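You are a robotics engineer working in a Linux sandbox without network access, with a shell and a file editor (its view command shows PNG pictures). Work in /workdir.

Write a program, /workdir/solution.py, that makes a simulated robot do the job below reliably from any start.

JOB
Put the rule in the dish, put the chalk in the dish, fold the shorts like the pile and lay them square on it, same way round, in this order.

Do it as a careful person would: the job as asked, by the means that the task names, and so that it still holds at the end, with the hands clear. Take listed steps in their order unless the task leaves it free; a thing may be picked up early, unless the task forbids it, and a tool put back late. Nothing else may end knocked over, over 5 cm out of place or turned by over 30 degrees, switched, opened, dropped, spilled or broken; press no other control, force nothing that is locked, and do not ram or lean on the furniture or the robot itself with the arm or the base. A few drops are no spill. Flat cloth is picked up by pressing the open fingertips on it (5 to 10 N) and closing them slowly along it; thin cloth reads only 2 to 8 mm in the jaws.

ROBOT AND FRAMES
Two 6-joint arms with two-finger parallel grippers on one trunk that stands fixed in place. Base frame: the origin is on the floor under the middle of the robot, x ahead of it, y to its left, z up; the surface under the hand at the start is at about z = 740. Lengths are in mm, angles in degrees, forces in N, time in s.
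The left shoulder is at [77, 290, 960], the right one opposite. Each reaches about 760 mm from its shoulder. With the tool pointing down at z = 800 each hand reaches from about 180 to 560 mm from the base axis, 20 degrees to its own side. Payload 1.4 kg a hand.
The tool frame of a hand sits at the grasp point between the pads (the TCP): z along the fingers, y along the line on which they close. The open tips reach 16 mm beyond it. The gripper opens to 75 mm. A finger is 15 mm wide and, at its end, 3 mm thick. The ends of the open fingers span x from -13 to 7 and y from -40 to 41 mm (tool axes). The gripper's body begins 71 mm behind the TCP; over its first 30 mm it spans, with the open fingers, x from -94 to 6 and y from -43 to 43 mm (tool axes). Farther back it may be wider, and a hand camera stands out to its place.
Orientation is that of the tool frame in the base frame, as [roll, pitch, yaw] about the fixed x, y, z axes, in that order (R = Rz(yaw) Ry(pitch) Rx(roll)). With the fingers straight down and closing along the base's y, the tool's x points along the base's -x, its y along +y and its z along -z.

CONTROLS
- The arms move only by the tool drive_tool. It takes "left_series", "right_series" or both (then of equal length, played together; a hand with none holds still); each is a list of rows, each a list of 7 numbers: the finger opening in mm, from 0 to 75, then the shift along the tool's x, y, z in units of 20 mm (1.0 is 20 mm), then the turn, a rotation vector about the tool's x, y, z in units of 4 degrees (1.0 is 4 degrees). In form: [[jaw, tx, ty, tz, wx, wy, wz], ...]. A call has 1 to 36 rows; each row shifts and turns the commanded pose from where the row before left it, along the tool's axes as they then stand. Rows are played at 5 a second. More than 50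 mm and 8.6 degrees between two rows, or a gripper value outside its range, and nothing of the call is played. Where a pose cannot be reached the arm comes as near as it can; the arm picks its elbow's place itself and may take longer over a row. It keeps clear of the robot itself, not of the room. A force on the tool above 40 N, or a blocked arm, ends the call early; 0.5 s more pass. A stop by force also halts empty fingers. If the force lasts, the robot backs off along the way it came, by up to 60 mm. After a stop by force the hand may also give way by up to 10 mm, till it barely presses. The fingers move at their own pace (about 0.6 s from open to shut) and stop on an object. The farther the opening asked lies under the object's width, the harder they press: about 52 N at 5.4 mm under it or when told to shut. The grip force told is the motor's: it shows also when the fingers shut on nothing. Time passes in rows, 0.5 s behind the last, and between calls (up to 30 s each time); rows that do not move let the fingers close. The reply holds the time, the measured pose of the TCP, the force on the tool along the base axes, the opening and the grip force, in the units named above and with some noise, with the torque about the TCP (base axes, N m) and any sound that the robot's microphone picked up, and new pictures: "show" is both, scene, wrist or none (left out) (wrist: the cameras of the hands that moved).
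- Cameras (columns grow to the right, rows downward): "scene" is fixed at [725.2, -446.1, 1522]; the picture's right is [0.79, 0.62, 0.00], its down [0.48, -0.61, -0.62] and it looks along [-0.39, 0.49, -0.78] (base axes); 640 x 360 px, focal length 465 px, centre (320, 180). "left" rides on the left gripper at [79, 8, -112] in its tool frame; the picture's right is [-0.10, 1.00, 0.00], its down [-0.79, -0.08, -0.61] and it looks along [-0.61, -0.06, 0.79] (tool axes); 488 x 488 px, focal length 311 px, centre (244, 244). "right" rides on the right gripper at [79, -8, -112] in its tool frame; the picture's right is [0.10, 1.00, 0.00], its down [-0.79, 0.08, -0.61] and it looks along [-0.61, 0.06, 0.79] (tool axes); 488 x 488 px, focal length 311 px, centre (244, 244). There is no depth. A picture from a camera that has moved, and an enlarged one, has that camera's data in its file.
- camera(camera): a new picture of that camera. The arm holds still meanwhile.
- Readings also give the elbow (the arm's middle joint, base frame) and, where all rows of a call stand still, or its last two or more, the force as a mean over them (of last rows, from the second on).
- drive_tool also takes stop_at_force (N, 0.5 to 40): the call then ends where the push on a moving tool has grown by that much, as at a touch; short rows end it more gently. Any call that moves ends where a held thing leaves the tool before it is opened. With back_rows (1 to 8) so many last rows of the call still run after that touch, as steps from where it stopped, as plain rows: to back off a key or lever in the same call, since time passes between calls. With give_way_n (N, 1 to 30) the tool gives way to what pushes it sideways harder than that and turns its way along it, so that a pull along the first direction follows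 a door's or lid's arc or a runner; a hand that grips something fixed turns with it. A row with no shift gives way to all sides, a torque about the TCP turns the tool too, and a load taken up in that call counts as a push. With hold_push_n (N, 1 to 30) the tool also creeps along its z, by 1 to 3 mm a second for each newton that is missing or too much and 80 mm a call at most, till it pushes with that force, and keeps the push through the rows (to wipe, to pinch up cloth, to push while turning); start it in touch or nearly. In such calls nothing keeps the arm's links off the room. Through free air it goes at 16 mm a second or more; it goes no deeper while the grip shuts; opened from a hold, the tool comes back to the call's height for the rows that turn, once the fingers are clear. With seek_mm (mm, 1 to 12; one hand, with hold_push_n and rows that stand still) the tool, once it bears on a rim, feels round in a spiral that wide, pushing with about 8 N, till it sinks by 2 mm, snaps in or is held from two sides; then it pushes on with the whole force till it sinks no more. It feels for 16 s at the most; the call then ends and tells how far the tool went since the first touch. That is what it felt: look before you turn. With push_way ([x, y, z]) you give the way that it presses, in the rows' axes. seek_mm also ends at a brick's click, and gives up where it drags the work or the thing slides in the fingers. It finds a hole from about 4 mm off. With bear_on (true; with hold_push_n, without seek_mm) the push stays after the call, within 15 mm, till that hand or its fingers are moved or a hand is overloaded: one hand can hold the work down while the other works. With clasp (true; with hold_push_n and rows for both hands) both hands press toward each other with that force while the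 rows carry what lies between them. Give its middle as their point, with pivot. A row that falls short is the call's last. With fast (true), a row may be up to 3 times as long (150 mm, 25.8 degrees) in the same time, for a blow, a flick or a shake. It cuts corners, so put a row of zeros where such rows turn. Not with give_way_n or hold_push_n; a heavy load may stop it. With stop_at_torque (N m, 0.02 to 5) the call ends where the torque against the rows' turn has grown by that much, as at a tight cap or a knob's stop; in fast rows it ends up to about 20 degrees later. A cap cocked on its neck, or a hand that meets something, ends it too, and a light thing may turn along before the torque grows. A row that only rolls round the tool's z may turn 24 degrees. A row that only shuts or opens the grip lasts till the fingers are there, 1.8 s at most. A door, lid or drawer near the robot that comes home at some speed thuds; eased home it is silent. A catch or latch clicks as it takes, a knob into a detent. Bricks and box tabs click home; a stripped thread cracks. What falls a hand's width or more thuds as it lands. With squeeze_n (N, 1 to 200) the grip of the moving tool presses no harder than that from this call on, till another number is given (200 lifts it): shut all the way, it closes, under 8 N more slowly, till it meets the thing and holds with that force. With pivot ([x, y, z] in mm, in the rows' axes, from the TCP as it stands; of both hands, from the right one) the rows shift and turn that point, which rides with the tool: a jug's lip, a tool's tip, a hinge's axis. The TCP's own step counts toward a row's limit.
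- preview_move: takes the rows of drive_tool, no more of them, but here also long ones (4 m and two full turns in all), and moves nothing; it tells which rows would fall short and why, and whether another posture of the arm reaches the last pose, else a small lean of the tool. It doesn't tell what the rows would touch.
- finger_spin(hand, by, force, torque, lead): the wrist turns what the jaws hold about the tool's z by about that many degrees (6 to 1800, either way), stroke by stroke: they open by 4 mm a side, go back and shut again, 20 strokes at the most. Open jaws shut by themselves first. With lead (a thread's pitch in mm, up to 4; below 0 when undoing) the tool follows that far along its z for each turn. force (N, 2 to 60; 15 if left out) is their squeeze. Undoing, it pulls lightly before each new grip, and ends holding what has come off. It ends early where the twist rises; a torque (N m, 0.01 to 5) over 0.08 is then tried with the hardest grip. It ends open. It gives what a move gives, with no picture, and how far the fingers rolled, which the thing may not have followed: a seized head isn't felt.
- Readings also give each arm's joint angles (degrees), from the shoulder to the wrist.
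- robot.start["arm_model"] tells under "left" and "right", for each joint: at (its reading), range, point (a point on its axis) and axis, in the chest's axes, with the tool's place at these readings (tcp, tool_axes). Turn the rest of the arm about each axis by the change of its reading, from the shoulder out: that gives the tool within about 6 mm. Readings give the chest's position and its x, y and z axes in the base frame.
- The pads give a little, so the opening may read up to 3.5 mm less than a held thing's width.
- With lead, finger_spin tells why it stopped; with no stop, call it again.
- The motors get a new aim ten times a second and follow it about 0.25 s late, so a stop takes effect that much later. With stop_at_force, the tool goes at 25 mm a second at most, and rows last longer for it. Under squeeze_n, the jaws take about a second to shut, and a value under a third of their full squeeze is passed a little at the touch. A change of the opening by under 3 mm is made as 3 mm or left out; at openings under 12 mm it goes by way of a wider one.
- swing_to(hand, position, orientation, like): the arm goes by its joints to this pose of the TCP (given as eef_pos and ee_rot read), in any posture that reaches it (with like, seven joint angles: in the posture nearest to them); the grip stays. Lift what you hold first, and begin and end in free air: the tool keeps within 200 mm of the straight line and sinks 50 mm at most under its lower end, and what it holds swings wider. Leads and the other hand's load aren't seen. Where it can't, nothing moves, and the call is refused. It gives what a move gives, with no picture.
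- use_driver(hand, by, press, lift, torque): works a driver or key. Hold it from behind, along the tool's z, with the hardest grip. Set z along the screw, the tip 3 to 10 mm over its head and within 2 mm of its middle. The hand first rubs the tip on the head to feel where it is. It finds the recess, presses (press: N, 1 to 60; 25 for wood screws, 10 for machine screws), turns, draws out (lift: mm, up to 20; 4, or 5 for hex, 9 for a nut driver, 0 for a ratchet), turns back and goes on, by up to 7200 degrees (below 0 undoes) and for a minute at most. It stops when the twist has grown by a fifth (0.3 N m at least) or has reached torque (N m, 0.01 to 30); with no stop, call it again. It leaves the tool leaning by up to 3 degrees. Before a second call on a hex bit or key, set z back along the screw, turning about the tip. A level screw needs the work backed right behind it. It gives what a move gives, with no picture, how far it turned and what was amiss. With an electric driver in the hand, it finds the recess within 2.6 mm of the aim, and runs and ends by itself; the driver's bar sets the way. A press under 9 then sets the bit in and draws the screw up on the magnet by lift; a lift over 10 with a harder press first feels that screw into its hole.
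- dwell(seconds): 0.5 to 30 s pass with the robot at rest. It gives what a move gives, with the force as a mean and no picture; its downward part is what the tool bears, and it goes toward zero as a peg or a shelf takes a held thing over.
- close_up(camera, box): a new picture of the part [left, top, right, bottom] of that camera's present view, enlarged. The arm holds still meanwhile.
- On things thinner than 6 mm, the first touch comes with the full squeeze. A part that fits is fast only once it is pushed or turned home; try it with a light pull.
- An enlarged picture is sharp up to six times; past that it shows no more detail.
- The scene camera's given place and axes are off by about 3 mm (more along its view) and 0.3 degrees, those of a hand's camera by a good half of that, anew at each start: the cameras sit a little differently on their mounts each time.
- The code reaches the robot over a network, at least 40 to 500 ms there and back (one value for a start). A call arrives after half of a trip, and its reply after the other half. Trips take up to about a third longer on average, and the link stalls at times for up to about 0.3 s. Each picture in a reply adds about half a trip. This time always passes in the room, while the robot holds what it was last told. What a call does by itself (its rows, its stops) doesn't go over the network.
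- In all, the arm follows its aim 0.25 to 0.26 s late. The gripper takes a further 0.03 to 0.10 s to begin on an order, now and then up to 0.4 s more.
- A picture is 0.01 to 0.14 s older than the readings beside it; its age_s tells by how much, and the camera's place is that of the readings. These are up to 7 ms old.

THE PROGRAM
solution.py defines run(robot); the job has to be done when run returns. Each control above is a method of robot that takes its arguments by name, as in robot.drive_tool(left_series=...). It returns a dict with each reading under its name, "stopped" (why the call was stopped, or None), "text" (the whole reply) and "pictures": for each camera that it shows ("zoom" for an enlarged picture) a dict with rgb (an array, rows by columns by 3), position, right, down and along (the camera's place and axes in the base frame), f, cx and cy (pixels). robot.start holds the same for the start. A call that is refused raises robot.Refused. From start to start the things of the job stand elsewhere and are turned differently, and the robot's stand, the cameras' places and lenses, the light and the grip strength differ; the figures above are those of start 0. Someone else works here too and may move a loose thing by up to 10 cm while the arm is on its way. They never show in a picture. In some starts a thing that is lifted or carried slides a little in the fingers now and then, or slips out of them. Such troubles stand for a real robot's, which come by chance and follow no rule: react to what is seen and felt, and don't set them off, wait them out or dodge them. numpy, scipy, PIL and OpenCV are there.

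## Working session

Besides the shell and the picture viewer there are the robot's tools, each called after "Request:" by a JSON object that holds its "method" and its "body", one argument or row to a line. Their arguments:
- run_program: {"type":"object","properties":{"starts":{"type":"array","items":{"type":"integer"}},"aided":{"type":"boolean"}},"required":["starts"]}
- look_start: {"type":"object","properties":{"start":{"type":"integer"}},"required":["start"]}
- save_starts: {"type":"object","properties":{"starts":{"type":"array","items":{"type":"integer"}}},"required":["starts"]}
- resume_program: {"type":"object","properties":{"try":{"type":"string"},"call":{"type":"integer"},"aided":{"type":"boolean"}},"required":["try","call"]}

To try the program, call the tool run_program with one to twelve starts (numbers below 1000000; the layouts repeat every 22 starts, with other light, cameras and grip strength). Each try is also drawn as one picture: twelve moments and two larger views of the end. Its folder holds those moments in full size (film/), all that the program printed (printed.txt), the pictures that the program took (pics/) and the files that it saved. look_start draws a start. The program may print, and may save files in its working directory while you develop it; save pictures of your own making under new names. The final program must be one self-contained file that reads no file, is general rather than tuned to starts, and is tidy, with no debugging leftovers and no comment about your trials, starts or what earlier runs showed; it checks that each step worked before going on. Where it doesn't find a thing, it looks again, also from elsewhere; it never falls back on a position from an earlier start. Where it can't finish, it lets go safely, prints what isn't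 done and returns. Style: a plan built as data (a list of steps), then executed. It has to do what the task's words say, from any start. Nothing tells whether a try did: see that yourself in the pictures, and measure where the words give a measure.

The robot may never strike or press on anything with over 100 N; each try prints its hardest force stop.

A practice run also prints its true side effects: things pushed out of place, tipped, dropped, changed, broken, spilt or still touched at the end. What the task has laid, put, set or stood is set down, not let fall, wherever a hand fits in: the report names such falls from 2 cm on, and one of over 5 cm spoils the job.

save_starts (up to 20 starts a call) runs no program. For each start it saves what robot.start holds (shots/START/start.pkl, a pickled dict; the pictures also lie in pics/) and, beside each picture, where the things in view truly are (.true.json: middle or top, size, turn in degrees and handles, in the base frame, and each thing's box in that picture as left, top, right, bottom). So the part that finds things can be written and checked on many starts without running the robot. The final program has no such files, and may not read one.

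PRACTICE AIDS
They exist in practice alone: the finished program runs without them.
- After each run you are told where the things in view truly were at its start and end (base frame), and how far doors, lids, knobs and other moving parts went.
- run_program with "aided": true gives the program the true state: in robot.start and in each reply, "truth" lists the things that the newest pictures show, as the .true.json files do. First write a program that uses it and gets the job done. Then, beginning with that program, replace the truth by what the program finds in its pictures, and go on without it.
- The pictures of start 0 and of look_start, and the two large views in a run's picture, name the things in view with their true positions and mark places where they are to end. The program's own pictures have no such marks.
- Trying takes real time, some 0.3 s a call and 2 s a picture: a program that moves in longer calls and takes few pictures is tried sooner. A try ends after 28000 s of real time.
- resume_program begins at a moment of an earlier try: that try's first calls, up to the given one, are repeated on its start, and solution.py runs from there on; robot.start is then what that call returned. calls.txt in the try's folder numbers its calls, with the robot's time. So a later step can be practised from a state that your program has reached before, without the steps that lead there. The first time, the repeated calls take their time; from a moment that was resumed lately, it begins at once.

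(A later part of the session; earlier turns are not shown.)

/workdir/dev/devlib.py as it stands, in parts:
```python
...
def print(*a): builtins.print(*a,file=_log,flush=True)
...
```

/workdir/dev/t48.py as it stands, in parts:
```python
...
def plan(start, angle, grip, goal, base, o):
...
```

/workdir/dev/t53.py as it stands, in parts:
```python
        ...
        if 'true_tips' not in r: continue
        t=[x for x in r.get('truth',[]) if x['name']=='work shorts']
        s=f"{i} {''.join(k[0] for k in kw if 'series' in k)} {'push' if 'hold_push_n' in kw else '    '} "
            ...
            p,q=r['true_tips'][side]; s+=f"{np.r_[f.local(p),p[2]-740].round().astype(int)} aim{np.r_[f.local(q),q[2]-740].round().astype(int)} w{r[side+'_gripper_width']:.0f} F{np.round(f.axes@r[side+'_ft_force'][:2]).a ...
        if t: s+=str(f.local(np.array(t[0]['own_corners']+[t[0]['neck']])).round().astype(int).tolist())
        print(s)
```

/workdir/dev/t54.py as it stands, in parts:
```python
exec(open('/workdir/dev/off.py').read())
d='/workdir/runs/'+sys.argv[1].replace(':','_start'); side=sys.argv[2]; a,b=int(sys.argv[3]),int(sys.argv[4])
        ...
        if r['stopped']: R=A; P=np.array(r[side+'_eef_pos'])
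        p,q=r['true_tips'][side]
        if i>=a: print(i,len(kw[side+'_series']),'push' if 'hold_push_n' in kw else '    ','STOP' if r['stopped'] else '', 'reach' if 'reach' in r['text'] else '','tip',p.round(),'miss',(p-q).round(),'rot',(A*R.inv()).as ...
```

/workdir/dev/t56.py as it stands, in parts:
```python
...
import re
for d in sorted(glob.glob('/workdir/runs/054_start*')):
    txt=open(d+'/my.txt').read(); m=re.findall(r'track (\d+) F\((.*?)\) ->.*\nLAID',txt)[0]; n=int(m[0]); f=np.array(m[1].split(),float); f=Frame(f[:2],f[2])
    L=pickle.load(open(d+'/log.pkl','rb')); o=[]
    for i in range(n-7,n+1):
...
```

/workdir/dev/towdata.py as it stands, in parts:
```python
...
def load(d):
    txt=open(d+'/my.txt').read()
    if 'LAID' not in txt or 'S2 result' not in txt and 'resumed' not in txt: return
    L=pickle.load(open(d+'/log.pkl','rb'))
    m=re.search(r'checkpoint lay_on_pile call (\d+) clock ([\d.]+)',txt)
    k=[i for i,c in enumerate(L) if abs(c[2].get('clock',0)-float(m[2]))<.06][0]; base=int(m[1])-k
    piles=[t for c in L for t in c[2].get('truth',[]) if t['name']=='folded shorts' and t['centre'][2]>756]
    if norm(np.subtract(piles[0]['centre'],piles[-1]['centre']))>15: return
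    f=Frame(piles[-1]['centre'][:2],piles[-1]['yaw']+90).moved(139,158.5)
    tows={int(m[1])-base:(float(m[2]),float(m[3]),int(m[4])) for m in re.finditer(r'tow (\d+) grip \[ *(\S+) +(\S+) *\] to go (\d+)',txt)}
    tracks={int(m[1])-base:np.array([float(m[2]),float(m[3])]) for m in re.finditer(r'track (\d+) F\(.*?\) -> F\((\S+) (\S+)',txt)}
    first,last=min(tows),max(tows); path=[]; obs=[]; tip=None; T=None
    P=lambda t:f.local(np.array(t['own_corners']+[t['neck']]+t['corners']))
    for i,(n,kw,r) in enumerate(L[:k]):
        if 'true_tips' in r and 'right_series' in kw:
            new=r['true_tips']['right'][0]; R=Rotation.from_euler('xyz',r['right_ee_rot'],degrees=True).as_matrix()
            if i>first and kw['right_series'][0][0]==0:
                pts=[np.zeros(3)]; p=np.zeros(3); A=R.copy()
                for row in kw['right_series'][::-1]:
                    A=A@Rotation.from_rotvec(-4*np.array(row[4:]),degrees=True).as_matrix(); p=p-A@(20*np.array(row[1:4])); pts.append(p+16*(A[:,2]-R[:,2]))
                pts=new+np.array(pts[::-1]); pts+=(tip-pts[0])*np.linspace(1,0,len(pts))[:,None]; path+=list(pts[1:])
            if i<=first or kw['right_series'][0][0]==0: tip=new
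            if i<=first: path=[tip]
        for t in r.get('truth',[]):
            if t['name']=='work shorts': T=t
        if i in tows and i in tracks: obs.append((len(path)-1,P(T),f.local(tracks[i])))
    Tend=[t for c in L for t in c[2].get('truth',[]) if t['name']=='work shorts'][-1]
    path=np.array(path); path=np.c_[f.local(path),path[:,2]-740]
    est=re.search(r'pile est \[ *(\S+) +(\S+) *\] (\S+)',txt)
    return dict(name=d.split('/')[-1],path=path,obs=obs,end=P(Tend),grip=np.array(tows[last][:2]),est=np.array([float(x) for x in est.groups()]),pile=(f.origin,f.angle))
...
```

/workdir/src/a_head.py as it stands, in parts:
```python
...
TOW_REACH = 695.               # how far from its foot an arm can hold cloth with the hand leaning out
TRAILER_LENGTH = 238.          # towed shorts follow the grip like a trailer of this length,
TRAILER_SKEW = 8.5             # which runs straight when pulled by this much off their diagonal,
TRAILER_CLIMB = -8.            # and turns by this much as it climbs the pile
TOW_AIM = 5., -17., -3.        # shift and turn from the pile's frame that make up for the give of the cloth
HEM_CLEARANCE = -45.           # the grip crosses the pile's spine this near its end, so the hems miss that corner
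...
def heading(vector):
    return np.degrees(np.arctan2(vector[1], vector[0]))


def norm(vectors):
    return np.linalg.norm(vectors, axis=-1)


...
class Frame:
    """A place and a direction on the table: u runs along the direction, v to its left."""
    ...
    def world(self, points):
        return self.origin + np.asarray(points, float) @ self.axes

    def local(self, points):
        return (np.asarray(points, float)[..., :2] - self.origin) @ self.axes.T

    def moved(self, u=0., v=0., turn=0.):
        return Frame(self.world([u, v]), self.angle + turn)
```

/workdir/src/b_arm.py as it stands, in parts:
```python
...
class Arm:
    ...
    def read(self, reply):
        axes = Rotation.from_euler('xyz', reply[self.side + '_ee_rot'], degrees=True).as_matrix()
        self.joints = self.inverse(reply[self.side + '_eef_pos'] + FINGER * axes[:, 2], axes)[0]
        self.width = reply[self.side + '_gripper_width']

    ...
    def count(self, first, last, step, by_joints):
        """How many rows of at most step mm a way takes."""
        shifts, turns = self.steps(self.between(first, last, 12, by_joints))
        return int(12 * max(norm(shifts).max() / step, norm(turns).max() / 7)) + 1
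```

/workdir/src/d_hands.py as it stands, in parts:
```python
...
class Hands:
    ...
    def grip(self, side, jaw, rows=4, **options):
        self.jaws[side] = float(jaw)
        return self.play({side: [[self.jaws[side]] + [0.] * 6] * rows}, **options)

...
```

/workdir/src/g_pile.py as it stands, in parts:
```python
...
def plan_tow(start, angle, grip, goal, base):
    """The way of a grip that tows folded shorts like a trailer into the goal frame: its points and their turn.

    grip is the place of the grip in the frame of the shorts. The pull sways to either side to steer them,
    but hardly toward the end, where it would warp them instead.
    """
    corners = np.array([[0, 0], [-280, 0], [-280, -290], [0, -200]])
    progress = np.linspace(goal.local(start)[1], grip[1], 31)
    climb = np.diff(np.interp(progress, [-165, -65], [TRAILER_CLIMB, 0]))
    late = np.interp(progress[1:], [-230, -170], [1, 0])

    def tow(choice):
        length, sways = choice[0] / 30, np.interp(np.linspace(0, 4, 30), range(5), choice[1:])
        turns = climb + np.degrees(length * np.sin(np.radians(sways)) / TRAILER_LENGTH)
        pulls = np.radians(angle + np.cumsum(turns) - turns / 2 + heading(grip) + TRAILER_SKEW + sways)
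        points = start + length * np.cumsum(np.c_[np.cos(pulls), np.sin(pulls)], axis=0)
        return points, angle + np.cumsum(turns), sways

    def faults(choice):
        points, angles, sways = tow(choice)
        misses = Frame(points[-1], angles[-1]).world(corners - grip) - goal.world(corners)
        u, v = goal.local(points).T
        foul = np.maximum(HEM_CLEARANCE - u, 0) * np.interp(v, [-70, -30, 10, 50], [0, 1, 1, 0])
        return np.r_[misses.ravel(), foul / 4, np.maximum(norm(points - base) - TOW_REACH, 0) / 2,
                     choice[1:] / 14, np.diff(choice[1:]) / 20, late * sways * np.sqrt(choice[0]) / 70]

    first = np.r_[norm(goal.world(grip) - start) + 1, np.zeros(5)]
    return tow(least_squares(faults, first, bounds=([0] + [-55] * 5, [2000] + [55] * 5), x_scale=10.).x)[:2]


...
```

View /workdir/view/s.png

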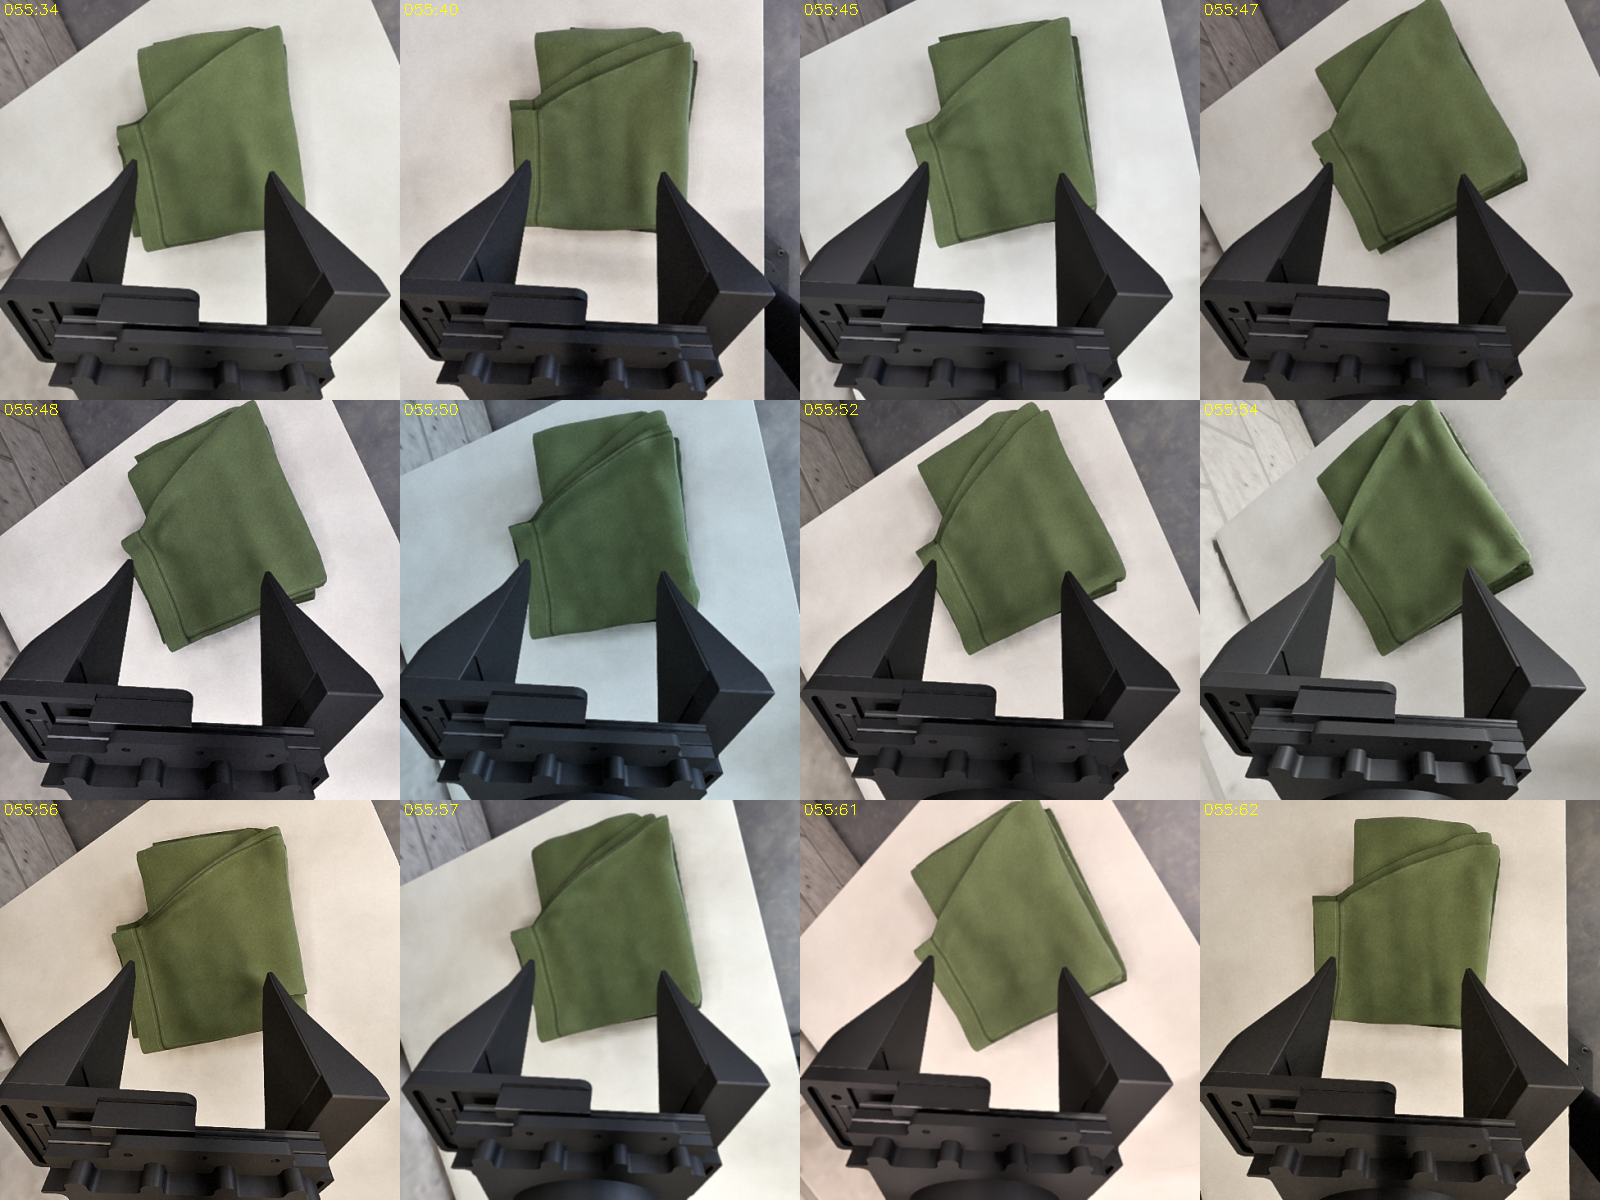

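```bash
cd /workdir && cat > dev/t57.py <<'EOF'
exec(open('/workdir/dev/off.py').read())
import re
for d in sys.argv[1:]:
    d='/workdir/runs/'+d.replace(':','_start'); txt=open(d+'/my.txt').read(); L=pickle.load(open(d+'/log.pkl','rb'))
    a=int(re.search(r'checkpoint locate_folded call (\d+)',txt)[1]); b=int(re.search(r'checkpoint lay_on_pile call (\d+)',txt)[1])
    f=np.array(re.search(r'LAID.* pile F\((.*?)\)',txt)[1].split(),float); f=Frame(f[:2],f[2]); print(d[-12:],f.origin,f.angle)
    tows={int(m[0])+1:m[1:] for m in re.findall(r'tow (\d+) grip .* to go (\d+) angle (\S+) end (\S+)',txt)}
    last=None
    for i in range(a,b):
        n,kw,r=L[i]
        if 'right_series' not in kw: continue
        t=[x for x in r.get('truth',[]) if x['name']=='work shorts']
        if not t: continue
        P=f.local(np.array(t[0]['own_corners']+[t[0]['neck']])); tip,aim=r['true_tips']['right']; g=f.local(tip)
        pull=heading(g-last) if last is not None else 0; last=g
        diag=heading(g-P[4])
        print(i,'tip',g.round().astype(int),int(tip[2]-740),'lag',(f.local(aim)-g).round().astype(int),'R',int(norm(tip[:2]-[77,-290])),'neck',P[4].round().astype(int),'len %d diag %.1f waist %.1f pull %.0f sway %.0f'%(norm(g-P[4]),diag+136,heading(P[4]-P[2])-90,pull+136,pull-diag-8.5),'hem',P[1].round().astype(int),'plan',tows.get(i) and round(float(tows[i][1])-f.angle,1))
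EOF
python3 dev/t57.py 055:34 055:56 055:48 055:47
```

```text
/055_start34 [ 607.2 -709.2] -18.0
222 tip [-203  320] 25 lag [-8  1] R 439 neck [-120  657] len 347 diag 32.3 waist 34.3 pull 136 sway 95 hem [-11 365] plan 30.7
226 tip [-151  287] 25 lag [-8  2] R 485 neck [-144  631] len 344 diag 44.9 waist 47.1 pull 103 sway 50 hem [ 28 371] plan 43.4
230 tip [-102  260] 23 lag [-8  0] R 532 neck [-160  599] len 344 diag 55.8 waist 58.3 pull 108 sway 43 hem [ 58 377] plan 54.6
234 tip [-44 213] 21 lag [-10  -2] R 589 neck [-150  539] len 343 diag 64.0 waist 66.8 pull 97 sway 24 hem [ 98 351] plan 62.8
238 tip [ -7 164] 34 lag [-6 -4] R 631 neck [-111  488] len 340 diag 63.9 waist 65.9 pull 84 sway 11 hem [137 297] plan 66.0
242 tip [ 13 118] 51 lag [-2 -6] R 657 neck [-65 444] len 335 diag 59.3 waist 60.8 pull 69 sway 1 hem [167 231] plan 63.5
246 tip [24 55] 83 lag [-5 -4] R 681 neck [ -4 385] len 330 diag 50.9 waist 51.3 pull 56 sway -3 hem [189 133] plan 56.9
250 tip [10  6] 78 lag [ 2 -8] R 683 neck [ 35 333] len 327 diag 41.7 waist 42.9 pull 30 sway -20 hem [187  55] plan 47.5
254 tip [-18 -43] 76 lag [ 1 -9] R 675 neck [ 62 279] len 331 diag 32.1 waist 33.0 pull 16 sway -24 hem [165 -22] plan 37.4
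258 tip [-61 -88] 82 lag [-1 -4] R 657 neck [ 73 219] len 334 diag 22.6 waist 24.0 pull 2 sway -29 hem [117 -98] plan 25.4
262 tip [-110 -116] 78 lag [-1 -7] R 630 neck [ 68 177] len 342 diag 14.6 waist 16.4 pull -15 sway -38 hem [  77 -138] plan 12.2
266 tip [-167 -138] 71 lag [ -3 -13] R 597 neck [ 54 129] len 346 diag 6.3 waist 5.9 pull -23 sway -38 hem [  22 -181] plan 0.1
270 tip [-211 -175] 66 lag [-2 -9] R 588 neck [21 85] len 347 diag 4.2 waist 3.8 pull -4 sway -17 hem [ -21 -225] plan -4.7
271 tip [-230 -208] 61 lag [-5 -7] R 599 neck [-2 54] len 347 diag 5.0 waist 8.6 pull 16 sway 3 hem [ -36 -253] plan -3.7
272 tip [-254 -235] 47 lag [ -9 -17] R 604 neck [-21  29] len 351 diag 4.6 waist 7.8 pull 4 sway -9 hem [ -63 -282] plan -3.1
273 tip [-255 -237] 47 lag [ -8 -15] R 605 neck [-22  27] len 352 diag 4.5 waist 7.5 pull 21 sway 8 hem [ -64 -285] plan None
274 tip [-258 -253] 59 lag [-4  1] R 615 neck [-33  16] len 350 diag 6.0 waist 8.6 pull 34 sway 19 hem [ -69 -293] plan None
275 tip [-263 -251] 55 lag [ 0 -1] R 611 neck [-32  14] len 351 diag 4.9 waist 7.9 pull 291 sway 278 hem [ -73 -298] plan None
276 tip [-266 -257] 58 lag [3 5] R 614 neck [-32  14] len 358 diag 5.2 waist 7.9 pull 19 sway 6 hem [ -73 -298] plan None
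277 tip [-287 -233] 176 lag [0 8] R 582 neck [-33  14] len 353 diag 0.3 waist 8.2 pull 267 sway 258 hem [ -73 -298] plan None
278 tip [-355   -7] 236 lag [0 7] R 369 neck [-33  14] len 322 diag -40.3 waist 8.2 pull 243 sway 275 hem [ -73 -298] plan None
/055_start56 [ 606.2 -710.2] -18.0
220 tip [-213  320] 24 lag [-8  1] R 428 neck [-138  664] len 352 diag 33.8 waist 33.1 pull 136 sway 94 hem [-33 362] plan 31.3
224 tip [-160  289] 24 lag [-9  0] R 476 neck [-167  639] len 350 diag 47.1 waist 46.8 pull 106 sway 50 hem [  6 370] plan 44.7
228 tip [-106  267] 22 lag [-8  0] R 528 neck [-188  607] len 349 diag 59.6 waist 59.5 pull 114 sway 46 hem [ 39 383] plan 57.1
232 tip [-59 241] 21 lag [-9 -2] R 573 neck [-192  564] len 349 diag 68.3 waist 68.4 pull 107 sway 30 hem [ 67 379] plan 65.5
236 tip [-16 195] 21 lag [-2 -4] R 618 neck [-160  514] len 350 diag 70.2 waist 70.4 pull 89 sway 10 hem [105 340] plan 70.6
240 tip [ 12 146] 43 lag [-4 -5] R 651 neck [-112  465] len 343 diag 67.3 waist 67.6 pull 76 sway 0 hem [143 277] plan 68.8
244 tip [26 97] 64 lag [-5 -4] R 673 neck [-68 426] len 342 diag 61.9 waist 61.9 pull 62 sway -9 hem [166 209] plan 63.7
248 tip [25 36] 83 lag [-5 -3] R 687 neck [-12 357] len 322 diag 52.6 waist 52.5 pull 45 sway -16 hem [182  99] plan 55.7
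252 tip [  6 -10] 76 lag [ 0 -7] R 685 neck [ 16 312] len 322 diag 44.2 waist 45.1 pull 24 sway -29 hem [174  30] plan 46.6
256 tip [-14 -68] 88 lag [-4  0] R 689 neck [ 42 252] len 324 diag 36.1 waist 36.8 pull 27 sway -18 hem [155 -51] plan 38.1
260 tip [ -56 -109] 81 lag [-3 -2] R 672 neck [ 66 210] len 341 diag 25.0 waist 25.1 pull 1 sway -33 hem [ 117 -108] plan 25.5
264 tip [-113 -134] 70 lag [-3 -7] R 637 neck [ 75 160] len 349 diag 13.3 waist 12.7 pull -21 sway -43 hem [  63 -156] plan 11.2
268 tip [-169 -151] 66 lag [ -4 -10] R 604 neck [ 59 115] len 350 diag 5.4 waist 2.0 pull -27 sway -41 hem [  13 -192] plan -0.2
272 tip [-213 -187] 64 lag [-6 -4] R 595 neck [22 76] len 353 diag 4.1 waist 2.8 pull -5 sway -18 hem [ -31 -233] plan -5.4
273 tip [-231 -216] 57 lag [-7 -4] R 604 neck [-1 50] len 352 diag 5.1 waist 7.5 pull 14 sway 1 hem [ -44 -255] plan -4.4
274 tip [-251 -239] 46 lag [-10 -15] R 610 neck [-17  33] len 358 diag 5.3 waist 7.0 pull 7 sway -7 hem [ -62 -276] plan -3.5
275 tip [-252 -241] 46 lag [ -9 -13] R 610 neck [-18  31] len 359 diag 5.3 waist 6.8 pull 9 sway -5 hem [ -63 -279] plan None
276 tip [-256 -255] 57 lag [-4  0] R 618 neck [-28  22] len 358 diag 6.4 waist 7.8 pull 28 sway 13 hem [ -69 -291] plan None
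277 tip [-258 -255] 57 lag [-2  1] R 618 neck [-29  19] len 357 diag 6.1 waist 7.4 pull -22 sway -36 hem [ -71 -293] plan None
278 tip [-262 -260] 59 lag [1 6] R 619 neck [-29  20] len 364 diag 6.2 waist 7.5 pull 7 sway -8 hem [ -70 -292] plan None
279 tip [-283 -238] 180 lag [-1 11] R 589 neck [-29  20] len 362 diag 1.5 waist 7.5 pull 270 sway 260 hem [ -70 -292] plan None
280 tip [-352   -7] 239 lag [-2  8] R 371 neck [-29  20] len 324 diag -39.2 waist 7.5 pull 243 sway 273 hem [ -70 -292] plan None
/055_start48 [ 581.3 -642.2] -5.0
212 tip [-105  294] 24 lag [-4  2] R 428 neck [ 64 587] len 338 diag 16.1 waist 19.7 pull 136 sway 111 hem [ 80 286] plan 13.6
216 tip [-67 232] 24 lag [-6  1] R 472 neck [ 30 556] len 338 diag 29.3 waist 33.1 pull 78 sway 40 hem [116 267] plan 26.8
220 tip [-36 174] 28 lag [-4  2] R 514 neck [ 12 507] len 336 diag 37.9 waist 42.1 pull 74 sway 28 hem [142 234] plan 35.7
224 tip [-11 119] 52 lag [-6  4] R 555 neck [  6 446] len 327 diag 43.1 waist 47.1 pull 71 sway 19 hem [159 185] plan 42.3
228 tip [-1 60] 73 lag [ 2 -5] R 586 neck [ 16 379] len 319 diag 42.9 waist 46.3 pull 55 sway 3 hem [164 114] plan 43.7
232 tip [0 4] 90 lag [-3 -2] R 613 neck [ 28 307] len 303 diag 40.8 waist 44.4 pull 48 sway -1 hem [163  30] plan 41.0
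236 tip [-20 -49] 79 lag [ 2 -6] R 623 neck [ 47 257] len 313 diag 33.5 waist 37.4 pull 25 sway -17 hem [149 -33] plan 35.5
240 tip [ -55 -101] 86 lag [-2  1] R 629 neck [ 69 192] len 318 diag 23.1 waist 26.5 pull 13 sway -19 hem [ 109 -111] plan 25.6
244 tip [-110 -130] 77 lag [-2 -7] R 607 neck [ 79 142] len 330 diag 11.1 waist 13.3 pull -17 sway -37 hem [  64 -156] plan 10.2
248 tip [-171 -142] 71 lag [-2 -9] R 577 neck [65 93] len 332 diag 1.0 waist 0.5 pull -32 sway -42 hem [   6 -197] plan -4.1
252 tip [-211 -192] 64 lag [-5 -2] R 593 neck [22 53] len 338 diag 2.5 waist 4.6 pull 7 sway -4 hem [ -27 -239] plan -5.6
253 tip [-230 -220] 56 lag [-3 -1] R 608 neck [-1 29] len 338 diag 3.5 waist 8.9 pull 13 sway 1 hem [ -42 -262] plan -4.7
254 tip [-250 -252] 53 lag [-4  0] R 626 neck [-21   1] len 341 diag 3.9 waist 8.2 pull 14 sway 1 hem [ -61 -293] plan -3.9
255 tip [-250 -251] 52 lag [-4 -1] R 625 neck [-21   1] len 341 diag 3.7 waist 8.2 pull 258 sway 245 hem [ -61 -293] plan None
256 tip [-253 -251] 53 lag [-1 -1] R 624 neck [-20   0] len 342 diag 3.2 waist 7.8 pull 307 sway 296 hem [ -64 -294] plan None
257 tip [-253 -252] 56 lag [-1 -1] R 624 neck [-21  -2] len 341 diag 3.1 waist 7.8 pull 19 sway 8 hem [ -65 -295] plan None
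258 tip [-254 -253] 61 lag [0 1] R 625 neck [-21  -1] len 343 diag 3.3 waist 7.8 pull 27 sway 16 hem [ -65 -295] plan None
259 tip [-301 -241] 164 lag [0 5] R 594 neck [-21  -1] len 368 diag -3.4 waist 7.8 pull 302 sway 296 hem [ -65 -295] plan None
260 tip [-309   12] 239 lag [-5  3] R 370 neck [-21  -1] len 288 diag 313.5 waist 7.8 pull 228 sway -94 hem [ -65 -295] plan None
/055_start47 [ 535.7 -638.8] 6.0
200 tip [-39 321] 18 lag [-3  0] R 387 neck [220 543] len 341 diag -3.5 waist -1.4 pull 136 sway 131 hem [133 247] plan -3.1
204 tip [-46 253] 23 lag [-6  3] R 399 neck [182 505] len 339 diag 3.8 waist 6.2 pull 41 sway 28 hem [135 200] plan 3.9
208 tip [-43 189] 25 lag [-7  4] R 429 neck [152 464] len 337 diag 10.7 waist 13.4 pull 49 sway 30 hem [143 156] plan 10.3
212 tip [-35 131] 46 lag [-7  5] R 466 neck [126 421] len 331 diag 17.0 waist 19.4 pull 54 sway 29 hem [150 113] plan 16.4
216 tip [-28  65] 74 lag [-5  4] R 512 neck [ 96 359] len 319 diag 23.1 waist 25.4 pull 52 sway 20 hem [148  52] plan 23.0
220 tip [-29  -6] 85 lag [-5  3] R 559 neck [ 72 290] len 312 diag 27.1 waist 30.0 pull 45 sway 9 hem [141 -16] plan 26.0
224 tip [-52 -59] 84 lag [-4 -8] R 584 neck [ 73 232] len 317 diag 22.9 waist 25.2 pull 23 sway -8 hem [119 -77] plan 24.5
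228 tip [ -91 -100] 80 lag [-4 -7] R 593 neck [ 86 175] len 327 diag 13.2 waist 15.0 pull 2 sway -20 hem [  85 -129] plan 15.1
232 tip [-143 -127] 77 lag [-6 -7] R 590 neck [ 84 116] len 331 diag 3.0 waist 2.8 pull -16 sway -28 hem [  26 -181] plan 2.4
236 tip [-191 -162] 74 lag [-8 -2] R 601 neck [53 65] len 332 diag -1.2 waist -2.4 pull -8 sway -15 hem [ -14 -228] plan -5.3
237 tip [-222 -189] 60 lag [-8 -9] R 616 neck [33 31] len 335 diag -3.2 waist -1.6 pull -3 sway -8 hem [ -43 -258] plan -6.4
238 tip [-250 -235] 51 lag [-9 -9] R 651 neck [  9 -18] len 337 diag -4.2 waist -1.3 pull 14 sway 10 hem [ -72 -306] plan -4.5
239 tip [-250 -236] 50 lag [-9 -7] R 653 neck [  9 -19] len 338 diag -4.1 waist -1.2 pull 36 sway 31 hem [ -72 -306] plan None
240 tip [-256 -245] 58 lag [-3  1] R 660 neck [  2 -31] len 335 diag -4.3 waist -0.9 pull 13 sway 9 hem [ -80 -319] plan None
241 tip [-259 -249] 62 lag [0 6] R 663 neck [  2 -30] len 341 diag -3.9 waist -0.9 pull 13 sway 8 hem [ -79 -319] plan None
242 tip [-301 -224] 157 lag [ 0 11] R 630 neck [  2 -30] len 360 diag -11.3 waist -0.9 pull 285 sway 288 hem [ -79 -319] plan None
243 tip [-258   60] 236 lag [-2  6] R 371 neck [  2 -30] len 275 diag 296.9 waist -0.9 pull 217 sway -88 hem [ -79 -319] plan None
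```

```bash
cd /workdir && cat > dev/t58.py <<'EOF'
exec(open('/workdir/dev/off.py').read())
import re,os
T=[]
for d in sorted(sum([glob.glob('/workdir/runs/%s_start*'%a) for a in sys.argv[1:]],[])):
    txt=open(d+'/my.txt').read()
    if 'LAID' not in txt or 'checkpoint lay_on_pile' not in txt: continue
    L=pickle.load(open(d+'/log.pkl','rb'))
    tows=re.findall(r'tow (\d+) grip \[(.*?)\] to go (\d+) angle (\S+) end (\S+)',txt)
    if not tows: continue
    p=[x for c in L for x in c[2].get('truth',[]) if x['name']=='folded shorts' and x['centre'][2]>756][-1]; f=Frame(p['centre'][:2],p['yaw']+90).moved(139,158.5)
    est=re.findall(r'pile est \[(.*?)\] (\S+)',txt)[0]; 
    tr={int(m[0]):np.array(m[1].split(),float) for m in re.findall(r'track (\d+) F\(.*?\) -> F\((.*?)\)',txt)}
    def state(i):
        while 'true_tips' not in L[i][2] or not any(x['name']=='work shorts' for x in L[i][2].get('truth',[])): i-=1
        r=L[i][2]; t=[x for x in r['truth'] if x['name']=='work shorts'][0]; tip=r['true_tips']['right'][0]
        return np.r_[f.local(tip),tip[2]-740,f.local(np.array(t['neck'])),f.local(np.array(t['own_corners'][2])),f.local(np.array(t['own_corners'][1]))]
    S=[state(int(t[0])) for t in tows]; n=int(tows[-1][0]); k=next(i for i in range(n+1,n+9) if L[i][1].get('right_series',[[0]])[0][0]>0); S.append(state(k-1)); S.append(state(k+1))
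    seen=[f.local(tr[int(t[0])][:2]) if int(t[0]) in tr else [np.nan]*2 for t in tows]
    T.append(dict(name=d.split('/')[-1],S=np.array(S),seen=np.array(seen),grip=np.array(tows[-1][1].split(),float),pile=(f.origin,f.angle),est=(np.array(est[0].split(),float),float(est[1]))))
pickle.dump(T,open('/workdir/dev/tows.pkl','wb')); print(len(T))
EOF
python3 dev/t58.py 049 050 054 055
cat > dev/t59.py <<'EOF'
import pickle,numpy as np
from scipy.optimize import least_squares
np.set_printoptions(precision=2,suppress=True,linewidth=200)
T=pickle.load(open('/workdir/dev/tows.pkl','rb'))
H=lambda v:np.degrees(np.arctan2(v[...,1],v[...,0])); W=lambda a:(a+180)%360-180
knots=np.array([-260,-200,-150,-100,-50,0,100,200])
def sim(p,S,i0,i1,th,sw):
    L,skew,k,L2=p[:4]; cl=np.r_[p[4:11],0]
    for i in range(i0,i1):
        d=S[i+1,:2]-S[i,:2]; ln=np.hypot(*d); pull=H(d); n=6
        for j in range(n):
            v0,v1=S[i,1]+d[1]*j/n,S[i,1]+d[1]*(j+1)/n
            want=W(pull-th-skew); new=sw+(want-sw)*(1-np.exp(-ln/n/30))
            Le=np.interp(v0,[-200,-100],[L2,L])
            th=th+np.degrees(ln/n*np.sin(np.radians(want))/Le)+np.interp(v1,knots,cl)-np.interp(v0,knots,cl)+k*(new-sw); sw=new
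    return th,sw
def res(p,multi=True):
    R=[]
    for t in T:
        S=t['S']; th=H(S[:,:2]-S[:,3:5]); sw=0; N=len(S)-2
        for i in range(N):
            if i>0:
                if S[i,1]<60: R.append(W(sim(p,S,i,N,th[i],sw)[0]-th[N])*.5)
                R.append(W(sim(p,S,i,i+1,th[i],sw)[0]-th[i+1]))
            sw=sim(p,S,i,i+1,th[i],sw)[1]
    return np.array(R)
def final(p):
    R=[]
    for t in T:
        S=t['S']; th=H(S[:,:2]-S[:,3:5]); sw=0; N=len(S)-2; last=np.where(~np.isnan(t['seen'][:,0]))[0][-1]
        for i in range(last): sw=sim(p,S,i,i+1,th[i],sw)[1]
        R.append([W(th[N]-sim(p,S,last,N,th[last],sw)[0]),W(th[last]-H(S[last,:2]-t['seen'][last])),sw,S[last,1]])
    return np.array(R)
p0=np.r_[238,8.5,0,238,-8,-8,-7,-3,0,0,0]
if __name__=='__main__':
    F=final(p0); print('now',res(p0).std(),F.mean(0),F.std(0),(F[:,0]+F[:,1]).std(),np.corrcoef(F[:,0]+F[:,1],F[:,2])[0,1])
    for free in ([0,1,4,5,6,7,8,9,10],[0,1,2,4,5,6,7,8,9,10],list(range(11))):
        def full(x):
            p=p0.copy(); p[free]=x
            if 3 not in free: p[3]=p[0]
            return p
        p=full(least_squares(lambda x:res(full(x)),p0[free],x_scale=np.r_[30,1,.02,30,[1]*7][free],loss='soft_l1',f_scale=2).x); F=final(p); print(p,res(p).std(),F.mean(0),F.std(0),(F[:,0]+F[:,1]).std())
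    for t,a,b in zip(T,final(p0),F): print(t['name'],a,b[0].round(1))
EOF
python3 dev/t59.py
```

```text
48
now 1.3765763712476748 [   0.94    1.21  -33.54 -153.92] [ 2.39  1.61  8.7  16.02] 3.2879652031790267 -0.6612763918085797
[238.85   5.89   0.   238.85 -12.15 -11.24 -10.71  -6.2   -2.97  -1.51  -0.82] 1.3329993286557973 [   0.15    1.21  -31.1  -153.92] [ 2.43  1.61  8.7  16.02] 3.3129508732178534
[256.98   2.7    0.08 256.98 -16.69 -13.27 -10.15  -4.82  -1.61  -0.31  -0.25] 1.2700831337344967 [   0.11    1.21  -27.8  -153.92] [ 2.09  1.61  8.66 16.02] 3.175664551865803
[249.79   4.06   0.08 268.38 -14.25 -11.19  -8.29  -3.5   -0.77   0.18  -0.16] 1.2644339238092577 [   0.1     1.21  -29.14 -153.92] [ 2.08  1.61  8.63 16.02] 3.2003617559007003
049_start0 [  -0.64    1.38  -25.91 -137.73] -1.4
049_start12 [   4.03   -1.17  -38.49 -199.3 ] 1.7
049_start15 [  -0.33    0.6   -26.11 -164.75] -1.0
049_start17 [  -4.22    0.88  -23.53 -155.16] -3.6
049_start19 [   0.45    1.37  -23.37 -131.81] -0.4
049_start2 [   2.09    0.7   -25.92 -165.16] 1.2
049_start20 [  -2.1     0.65  -23.38 -152.81] -1.4
049_start21 [  -3.12    0.14  -31.43 -145.96] -3.4
049_start40 [   0.51    0.52  -28.43 -189.62] -0.2
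049_start5 [  -0.84    0.35  -27.29 -147.81] -1.7
049_start7 [  -2.17   -0.27  -24.77 -163.92] -2.9
049_start9 [  -0.4     0.14  -32.14 -144.14] -2.0
050_start0 [  -2.74    1.35  -25.87 -154.25] -2.5
050_start12 [   6.68   -3.06  -33.58 -189.65] 3.7
050_start15 [   0.79    0.97  -25.76 -171.86] -0.1
050_start17 [  -0.93   -1.21  -25.8  -161.26] -2.9
050_start19 [   0.      1.73  -28.11 -148.56] -0.5
050_start2 [  -0.11    0.73  -26.66 -171.63] -0.7
050_start20 [   0.1    -0.02  -28.51 -165.01] -0.9
050_start21 [   0.62   -0.46  -24.12 -182.21] -0.1
050_start40 [  -1.15    1.2   -27.85 -191.99] -1.9
050_start5 [  -1.21    1.18  -24.75 -157.51] -1.6
050_start7 [  -0.18   -0.44  -26.97 -137.64] -1.1
050_start9 [   1.81    1.75  -32.84 -145.76] -0.3
054_start12 [   2.92    4.7   -33.55 -142.24] 3.0
054_start17 [   3.36    1.53  -41.   -158.79] 1.8
054_start19 [   3.59    1.75  -39.63 -143.76] 2.5
054_start2 [  -0.13    2.69  -30.77 -148.03] -0.3
054_start20 [  -1.02    1.92  -24.79 -146.6 ] -0.5
054_start21 [   2.2     0.07  -28.4  -147.13] 1.1
054_start34 [   4.13    3.68  -41.42 -141.71] 3.2
054_start39 [  -3.56   -0.3   -25.03 -131.79] -4.0
054_start40 [   0.27    1.45  -43.07 -159.51] -0.2
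054_start43 [   4.01    1.03  -30.87 -142.86] 2.8
054_start8 [   3.92    2.38  -46.56 -153.11] 2.9
054_start9 [   1.36    1.8   -39.54 -143.19] 0.9
055_start34 [   3.66    5.73  -38.06 -139.27] 3.3
055_start40 [   2.56    1.73  -48.9  -159.08] 1.2
055_start45 [   2.88    2.1   -47.87 -149.03] 1.4
055_start47 [  -1.79   -0.74  -30.72 -127.77] -2.4
055_start48 [   3.38    3.31  -43.48 -143.08] 3.0
055_start50 [   3.28    2.29  -54.99 -157.8 ] 1.7
055_start52 [   2.78    2.75  -48.85 -145.3 ] 1.8
055_start54 [   3.21    1.03  -36.11 -134.1 ] 2.7
055_start56 [   4.62    5.54  -42.96 -151.06] 4.0
055_start57 [   1.28    0.19  -45.26 -150.85] 0.3
055_start61 [   0.01    1.16  -35.11 -143.56] -0.8
055_start62 [   1.07    1.37  -51.35 -152.82] -0.5
```

```bash
cd /workdir && cat > dev/t60.py <<'EOF'
import pickle,numpy as np
from scipy.optimize import least_squares
np.set_printoptions(precision=2,suppress=True,linewidth=200)
T=pickle.load(open('/workdir/dev/tows.pkl','rb'))
H=lambda v:np.degrees(np.arctan2(v[...,1],v[...,0])); W=lambda a:(a+180)%360-180
def sim(p,S,i0,i1,th):
    L,skew,sat,climb,c0,c1,satp,L2=p
    for i in range(i0,i1):
        d=S[i+1,:2]-S[i,:2]; ln=np.hypot(*d); pull=H(d); n=4
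        for j in range(n):
            v0,v1=S[i,1]+d[1]*j/n,S[i,1]+d[1]*(j+1)/n
            want=W(pull-th-skew); s=np.sin(np.radians(want)); q=sat if s<0 else satp
            Le=np.interp(v0,[-130,-30],[L2,L])
            th=th+np.degrees(ln/n*s/(1+q*s*s)/Le)+np.interp(v1,[c0,c1],[climb,0])-np.interp(v0,[c0,c1],[climb,0])
    return th
def res(p):
    R=[]
    for t in T:
        S=t['S']; th=H(S[:,:2]-S[:,3:5]); N=len(S)-2
        for i in range(1,N):
            if -175<S[i,1]<20: R.append(W(sim(p,S,i,N,th[i])-th[N])*.7)
            R.append(W(sim(p,S,i,i+1,th[i])-th[i+1])*.5)
    return np.array(R)
def final(p,back):
    R=[]
    for t in T:
        S=t['S']; th=H(S[:,:2]-S[:,3:5]); N=len(S)-2; last=np.where(~np.isnan(t['seen'][:,0]))[0][-1]-back
        R.append(W(th[N]-sim(p,S,last,N,th[last])))
    return np.array(R)
p0=np.r_[238,8.5,0,-8,-165,-65,0,238.]
def show(p): 
    print(p,'res',res(p).std().round(2),[(final(p,b).mean().round(1).item(),final(p,b).std().round(1).item()) for b in (0,1,2)],'L12',np.mean([final(p,1)[i] for i,t in enumerate(T) if int(t['name'].split('start')[1])%22==12]).round(1))
show(p0)
for free in ([0,1,3,4,5],[0,1,2,3,4,5],[0,1,3,4,5,7],list(range(8))):
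    def full(x):
        p=p0.copy(); p[free]=x
        if 7 not in free: p[7]=p[0]
        return p
    p=full(least_squares(lambda x:res(full(x)),p0[free],x_scale=np.r_[30,1,.3,1,20,20,.3,30][free],loss='soft_l1',f_scale=2).x); show(p)
EOF
python3 dev/t60.py
```

```text
[ 238.     8.5    0.    -8.  -165.   -65.     0.   238. ] res 1.23 [(0.9, 2.4), (1.1, 2.6), (1.3, 2.7)] L12 5.3
[ 239.4     8.07    0.     -6.45 -143.19  -63.34    0.    239.4 ] res 1.15 [(0.1, 2.4), (-0.1, 2.6), (0.0, 2.7)] L12 4.1
[ 214.37    9.15    0.5    -6.32 -143.76  -70.37    0.    214.37] res 1.08 [(0.3, 2.2), (-0.0, 2.4), (0.1, 2.4)] L12 3.5
[ 229.11    8.66    0.     -6.42 -147.13  -66.26    0.    249.61] res 1.15 [(0.1, 2.4), (-0.1, 2.6), (0.0, 2.7)] L12 4.1
[ 198.95    7.89    0.98   -6.22 -143.76  -65.33    0.46  177.09] res 1.04 [(0.3, 2.1), (-0.0, 2.1), (0.1, 2.2)] L12 3.1
```

```bash
cd /workdir && cat > dev/t61.py <<'EOF'
exec(open('/workdir/dev/off.py').read())
import inspect,re
T=pickle.load(open('/workdir/dev/tows.pkl','rb'))[24:]
W=wrap
def truth(d,v0,th):
    L,skew,sat,climb,c0,c1,satp,L2=198.95,7.89,.98,-6.22,-143.76,-65.33,.46,177.09
    s=np.sin(np.radians(W(heading(d)-th-skew))); q=sat if s<0 else satp
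    return th+np.degrees(norm(d)*s/(1+q*s*s)/np.interp(v0,[-130,-30],[L2,L]))+np.interp(v0+d[1],[c0,c1],[climb,0])-np.interp(v0,[c0,c1],[climb,0])
def planner(L,skew,sat,climb,c,latew,later,clear=-45):
  def plan_tow(start, angle, grip, goal, base):
    corners = np.array([[0, 0], [-280, 0], [-280, -290], [0, -200]])
    progress = np.linspace(goal.local(start)[1], grip[1], 31)
    cl = np.diff(np.interp(progress, c, [climb, 0]))
    late = np.interp(progress[1:], later, [1, 0])
    def tow(choice):
        length, sways = choice[0] / 30, np.interp(np.linspace(0, 4, 30), range(5), choice[1:])
        s=np.sin(np.radians(sways))
        turns = cl + np.degrees(length * s/(1+sat*s*s) / L)
        pulls = np.radians(angle + np.cumsum(turns) - turns / 2 + heading(grip) + skew + sways)
        points = start + length * np.cumsum(np.c_[np.cos(pulls), np.sin(pulls)], axis=0)
        return points, angle + np.cumsum(turns), sways
    def faults(choice):
        points, angles, sways = tow(choice)
        misses = Frame(points[-1], angles[-1]).world(corners - grip) - goal.world(corners)
        u, v = goal.local(points).T
        foul = np.maximum(clear - u, 0) * np.interp(v, [-70, -30, 10, 50], [0, 1, 1, 0])
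        return np.r_[misses.ravel(), foul / 4, np.maximum(norm(points - base) - TOW_REACH, 0) / 2,
                     choice[1:] / 14, np.diff(choice[1:]) / 20, late * sways * np.sqrt(choice[0]) / latew]
    first = np.r_[norm(goal.world(grip) - start) + 1, np.zeros(5)]
    return tow(least_squares(faults, first, bounds=([0] + [-55] * 5, [2000] + [55] * 5), x_scale=10.).x)[:2]
  return plan_tow
def loop(t,plan,aim):
    f=Frame(*t['pile']); S=t['S']; goal=f.moved(*aim); tip=f.world(S[0,:2]); th=heading(S[0,:2]-S[0,3:5]); grip=t['grip']; est=th-heading(grip)+f.angle; log=[]
    for _ in range(20):
        points,angles=plan(tip,W(est),grip,goal,np.array([77.,-290]))
        pace=norm(points[1]-points[0]); last=pace*30<70; end=(30 if last else int(min(70/pace,15)))-1
        for p in points[:end+1]:
            d=f.local(p)-f.local(tip); log.append([*f.local(p),W(heading(d)-th-8),norm(p-[77,-290])]); th=truth(d,f.local(tip)[1],th); tip=p
        if last: break
        est=angles[end]; true=W(th-heading(grip)+f.angle); neck=Frame(tip,est).world(-grip)
        k=np.interp(norm(neck-f.origin),[110,111,350],[0,.2,.8]); est+=k*W(true-est)
    log=np.array(log); cross=log[np.abs(log[:,1]+10).argmin(),0]
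    return W(th-heading(grip))-aim[2],*(f.local(tip)-Frame(aim[:2],aim[2]).world(grip)),log[log[:,1]<0,2].min(),log[-20:,2].mean(),cross,log[:,3].max()
if __name__=='__main__':
  names=['054_start12','055_start34','055_start56','055_start48','055_start45','055_start47','055_start50','055_start52','055_start62','055_start61','054_start19']
  for args,aim in (((238,8.5,0,-8,[-165,-65],70,[-230,-170]),(5,-17,-3)),((195,8,.8,-6.2,[-145,-65],70,[-230,-170]),(0,-10,-1.5)),((195,8,.8,-6.2,[-145,-65],140,[-230,-170]),(0,-10,-1.5)),((195,8,.8,-6.2,[-145,-65],70,[-230,-170],-75),(0,-10,-1.5))):
    R=np.array([loop(t,planner(*args),aim) for t in T if t['name'] in names]); print(args); print([t['name'][-2:] for t in T if t['name'] in names]); print(R.T)
EOF
time python3 dev/t61.py
```

```text
(238, 8.5, 0, -8, [-165, -65], 70, [-230, -170])
['12', '19', '34', '45', '47', '48', '50', '52', '56', '61', '62']
[[  2.    0.8   1.9   1.8   0.7   1.4   1.7   1.3   2.2   0.9   2.4]
 [ -0.1   0.2  -0.1   0.    0.2   0.1   0.    0.1  -0.1   0.2   0. ]
 [ -0.3  -0.1  -0.3  -0.1  -0.1  -0.1  -0.2  -0.1  -0.3  -0.2  -0.1]
 [-57.6 -43.1 -57.7 -56.7 -44.  -52.4 -59.  -56.7 -58.3 -43.1 -59.1]
 [-12.3  -0.6 -12.2  -5.3  -1.   -3.4  -8.2  -4.  -11.7  -0.1  -7.6]
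 [ 12.  -27.4  10.3  -9.  -33.9  -6.   -7.2 -25.1  10.9 -24.    8.8]
 [696.2 637.8 696.  636.2 661.6 643.2 629.5 624.9 696.5 617.  610.3]]
(195, 8, 0.8, -6.2, [-145, -65], 70, [-230, -170])
['12', '19', '34', '45', '47', '48', '50', '52', '56', '61', '62']
[[ -0.5  -0.6  -0.5  -0.8  -0.6  -0.7  -0.6  -0.6  -0.5  -0.6  -0.6]
 [  0.5   0.1   0.4   0.2   0.1   0.2   0.5   0.2   0.5   0.1   0.4]
 [ -0.9  -0.1  -0.8  -0.3  -0.1  -0.2  -0.7  -0.3  -0.9  -0.1  -0.6]
 [-50.6 -31.5 -50.4 -39.3 -30.  -37.5 -39.6 -35.7 -52.2 -30.4 -44.8]
 [-13.8  -1.7 -12.8  -7.5  -1.8  -4.7 -11.3  -5.7 -13.2  -2.1 -10.8]
 [ 13.6 -33.7  12.7 -19.5 -38.5 -23.3 -23.7 -35.6  12.4 -32.6  -6.9]
 [695.8 638.  695.7 612.2 661.5 624.1 602.2 619.4 695.8 616.9 587.6]]
(195, 8, 0.8, -6.2, [-145, -65], 140, [-230, -170])
['12', '19', '34', '45', '47', '48', '50', '52', '56', '61', '62']
[[ -1.2  -0.7  -1.2  -1.2  -0.7  -0.9  -0.9  -0.9  -1.   -0.8  -1.1]
 [  0.4   0.2   0.4   0.2   0.2   0.2   0.4   0.2   0.4   0.2   0.4]
 [ -0.7  -0.2  -0.7  -0.4  -0.1  -0.3  -0.5  -0.3  -0.6  -0.2  -0.5]
 [-49.5 -29.5 -49.7 -34.3 -28.3 -33.1 -35.2 -33.1 -48.9 -29.5 -40.8]
 [-20.3  -3.8 -19.5 -16.8  -3.3 -11.2 -17.5 -11.7 -18.9  -5.4 -18.4]
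 [ 11.2 -38.5  10.  -30.9 -41.8 -33.8 -35.6 -43.1   9.9 -37.7 -19.5]
 [695.4 638.  695.3 611.5 661.6 624.2 598.9 619.4 695.5 616.9 576.5]]
(195, 8, 0.8, -6.2, [-145, -65], 70, [-230, -170], -75)
['12', '19', '34', '45', '47', '48', '50', '52', '56', '61', '62']
[[ -0.5  -0.5  -0.5  -0.8  -0.5  -0.7  -0.6  -0.6  -0.5  -0.6  -0.6]
 [  0.5   0.1   0.4   0.2   0.1   0.2   0.5   0.2   0.5   0.1   0.4]
 [ -0.9  -0.1  -0.8  -0.3  -0.1  -0.2  -0.7  -0.3  -0.9  -0.1  -0.6]
 [-50.6 -26.2 -50.4 -39.3 -25.1 -37.5 -39.6 -35.  -52.2 -28.  -44.8]
 [-13.8  -2.  -12.8  -7.5  -2.3  -4.7 -11.3  -6.  -13.2  -2.3 -10.8]
 [ 13.6 -45.4  12.7 -19.5 -50.2 -23.5 -23.7 -37.   12.4 -38.1  -6.9]
 [695.8 638.  695.7 612.2 661.5 624.1 602.2 619.4 695.8 616.9 587.6]]
real	0m8.435s
user	0m8.296s
sys	0m0.100s
```

```bash
cd /workdir && python3 - <<'EOF'
def sub(f,a,b):
    s=open(f).read(); assert s.count(a)==1,(f,a); open(f,'w').write(s.replace(a,b))
sub('src/a_head.py','TRAILER_LENGTH = 238. ','TRAILER_LENGTH = 195. ')
sub('src/a_head.py','TRAILER_SKEW = 8.5 ','TRAILER_SKEW = 8.  ')
sub('src/a_head.py','TRAILER_CLIMB = -8. ','TRAILER_CLIMB = -6.2')
sub('src/a_head.py','TOW_AIM = 5., -17., -3.   ','TOW_AIM = -1., -11., -1.5 ')
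sub('src/g_pile.py','[-165, -65]','[-145, -65]')
sub('src/g_pile.py','''        turns = climb + np.degrees(length * np.sin(np.radians(sways)) / TRAILER_LENGTH)
''','''        aside = np.sin(np.radians(sways))
        turns = climb + np.degrees(length * aside / (1 + .8 * aside ** 2) / TRAILER_LENGTH)
''')
sub('src/g_pile.py','np.sqrt(choice[0]) / 70','np.sqrt(choice[0]) / 90')
sub('src/g_pile.py','''    but hardly toward the end, where it would warp them instead.''','''    but a wide sway, or one toward the end, warps them more than it turns them.''')
EOF
cat dev/s1c.py; python3 dev/s1c.py 400 055
```

```text
# python3 dev/s1c.py width run.. : first right-hand picture after the lengthwise fold
import sys,pickle,glob,re,numpy as np,cv2
T=[]; w=int(sys.argv[1])
for d in sum([sorted(glob.glob('/workdir/runs/%s_start*'%r)) for r in sys.argv[2:]],[]):
    m=re.search(r'checkpoint fold_lengthwise call (\d+)',open(d+'/my.txt').read())
    if not m: continue
    L=pickle.load(open(d+'/log.pkl','rb')); b=int(m[1])
    after=[i for i in range(b,len(L)) if L[i][2].get('pictures')]
    if not after: continue
    im=list(L[after[0]][2]['pictures'].values())[0]['rgb'][:290]; im=cv2.resize(im,(w,int(w*290/488)),interpolation=cv2.INTER_AREA)
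    cv2.putText(im,d.split('/')[-1].replace('_start',':'),(3,14),0,.5,(255,255,0),1); T.append(im)
cols=1600//w
T+=[T[0]*0]*(-len(T)%cols)
cv2.imwrite('/workdir/view/s.png',np.vstack([np.hstack(T[k:k+cols]) for k in range(0,len(T),cols)])[...,::-1])
```

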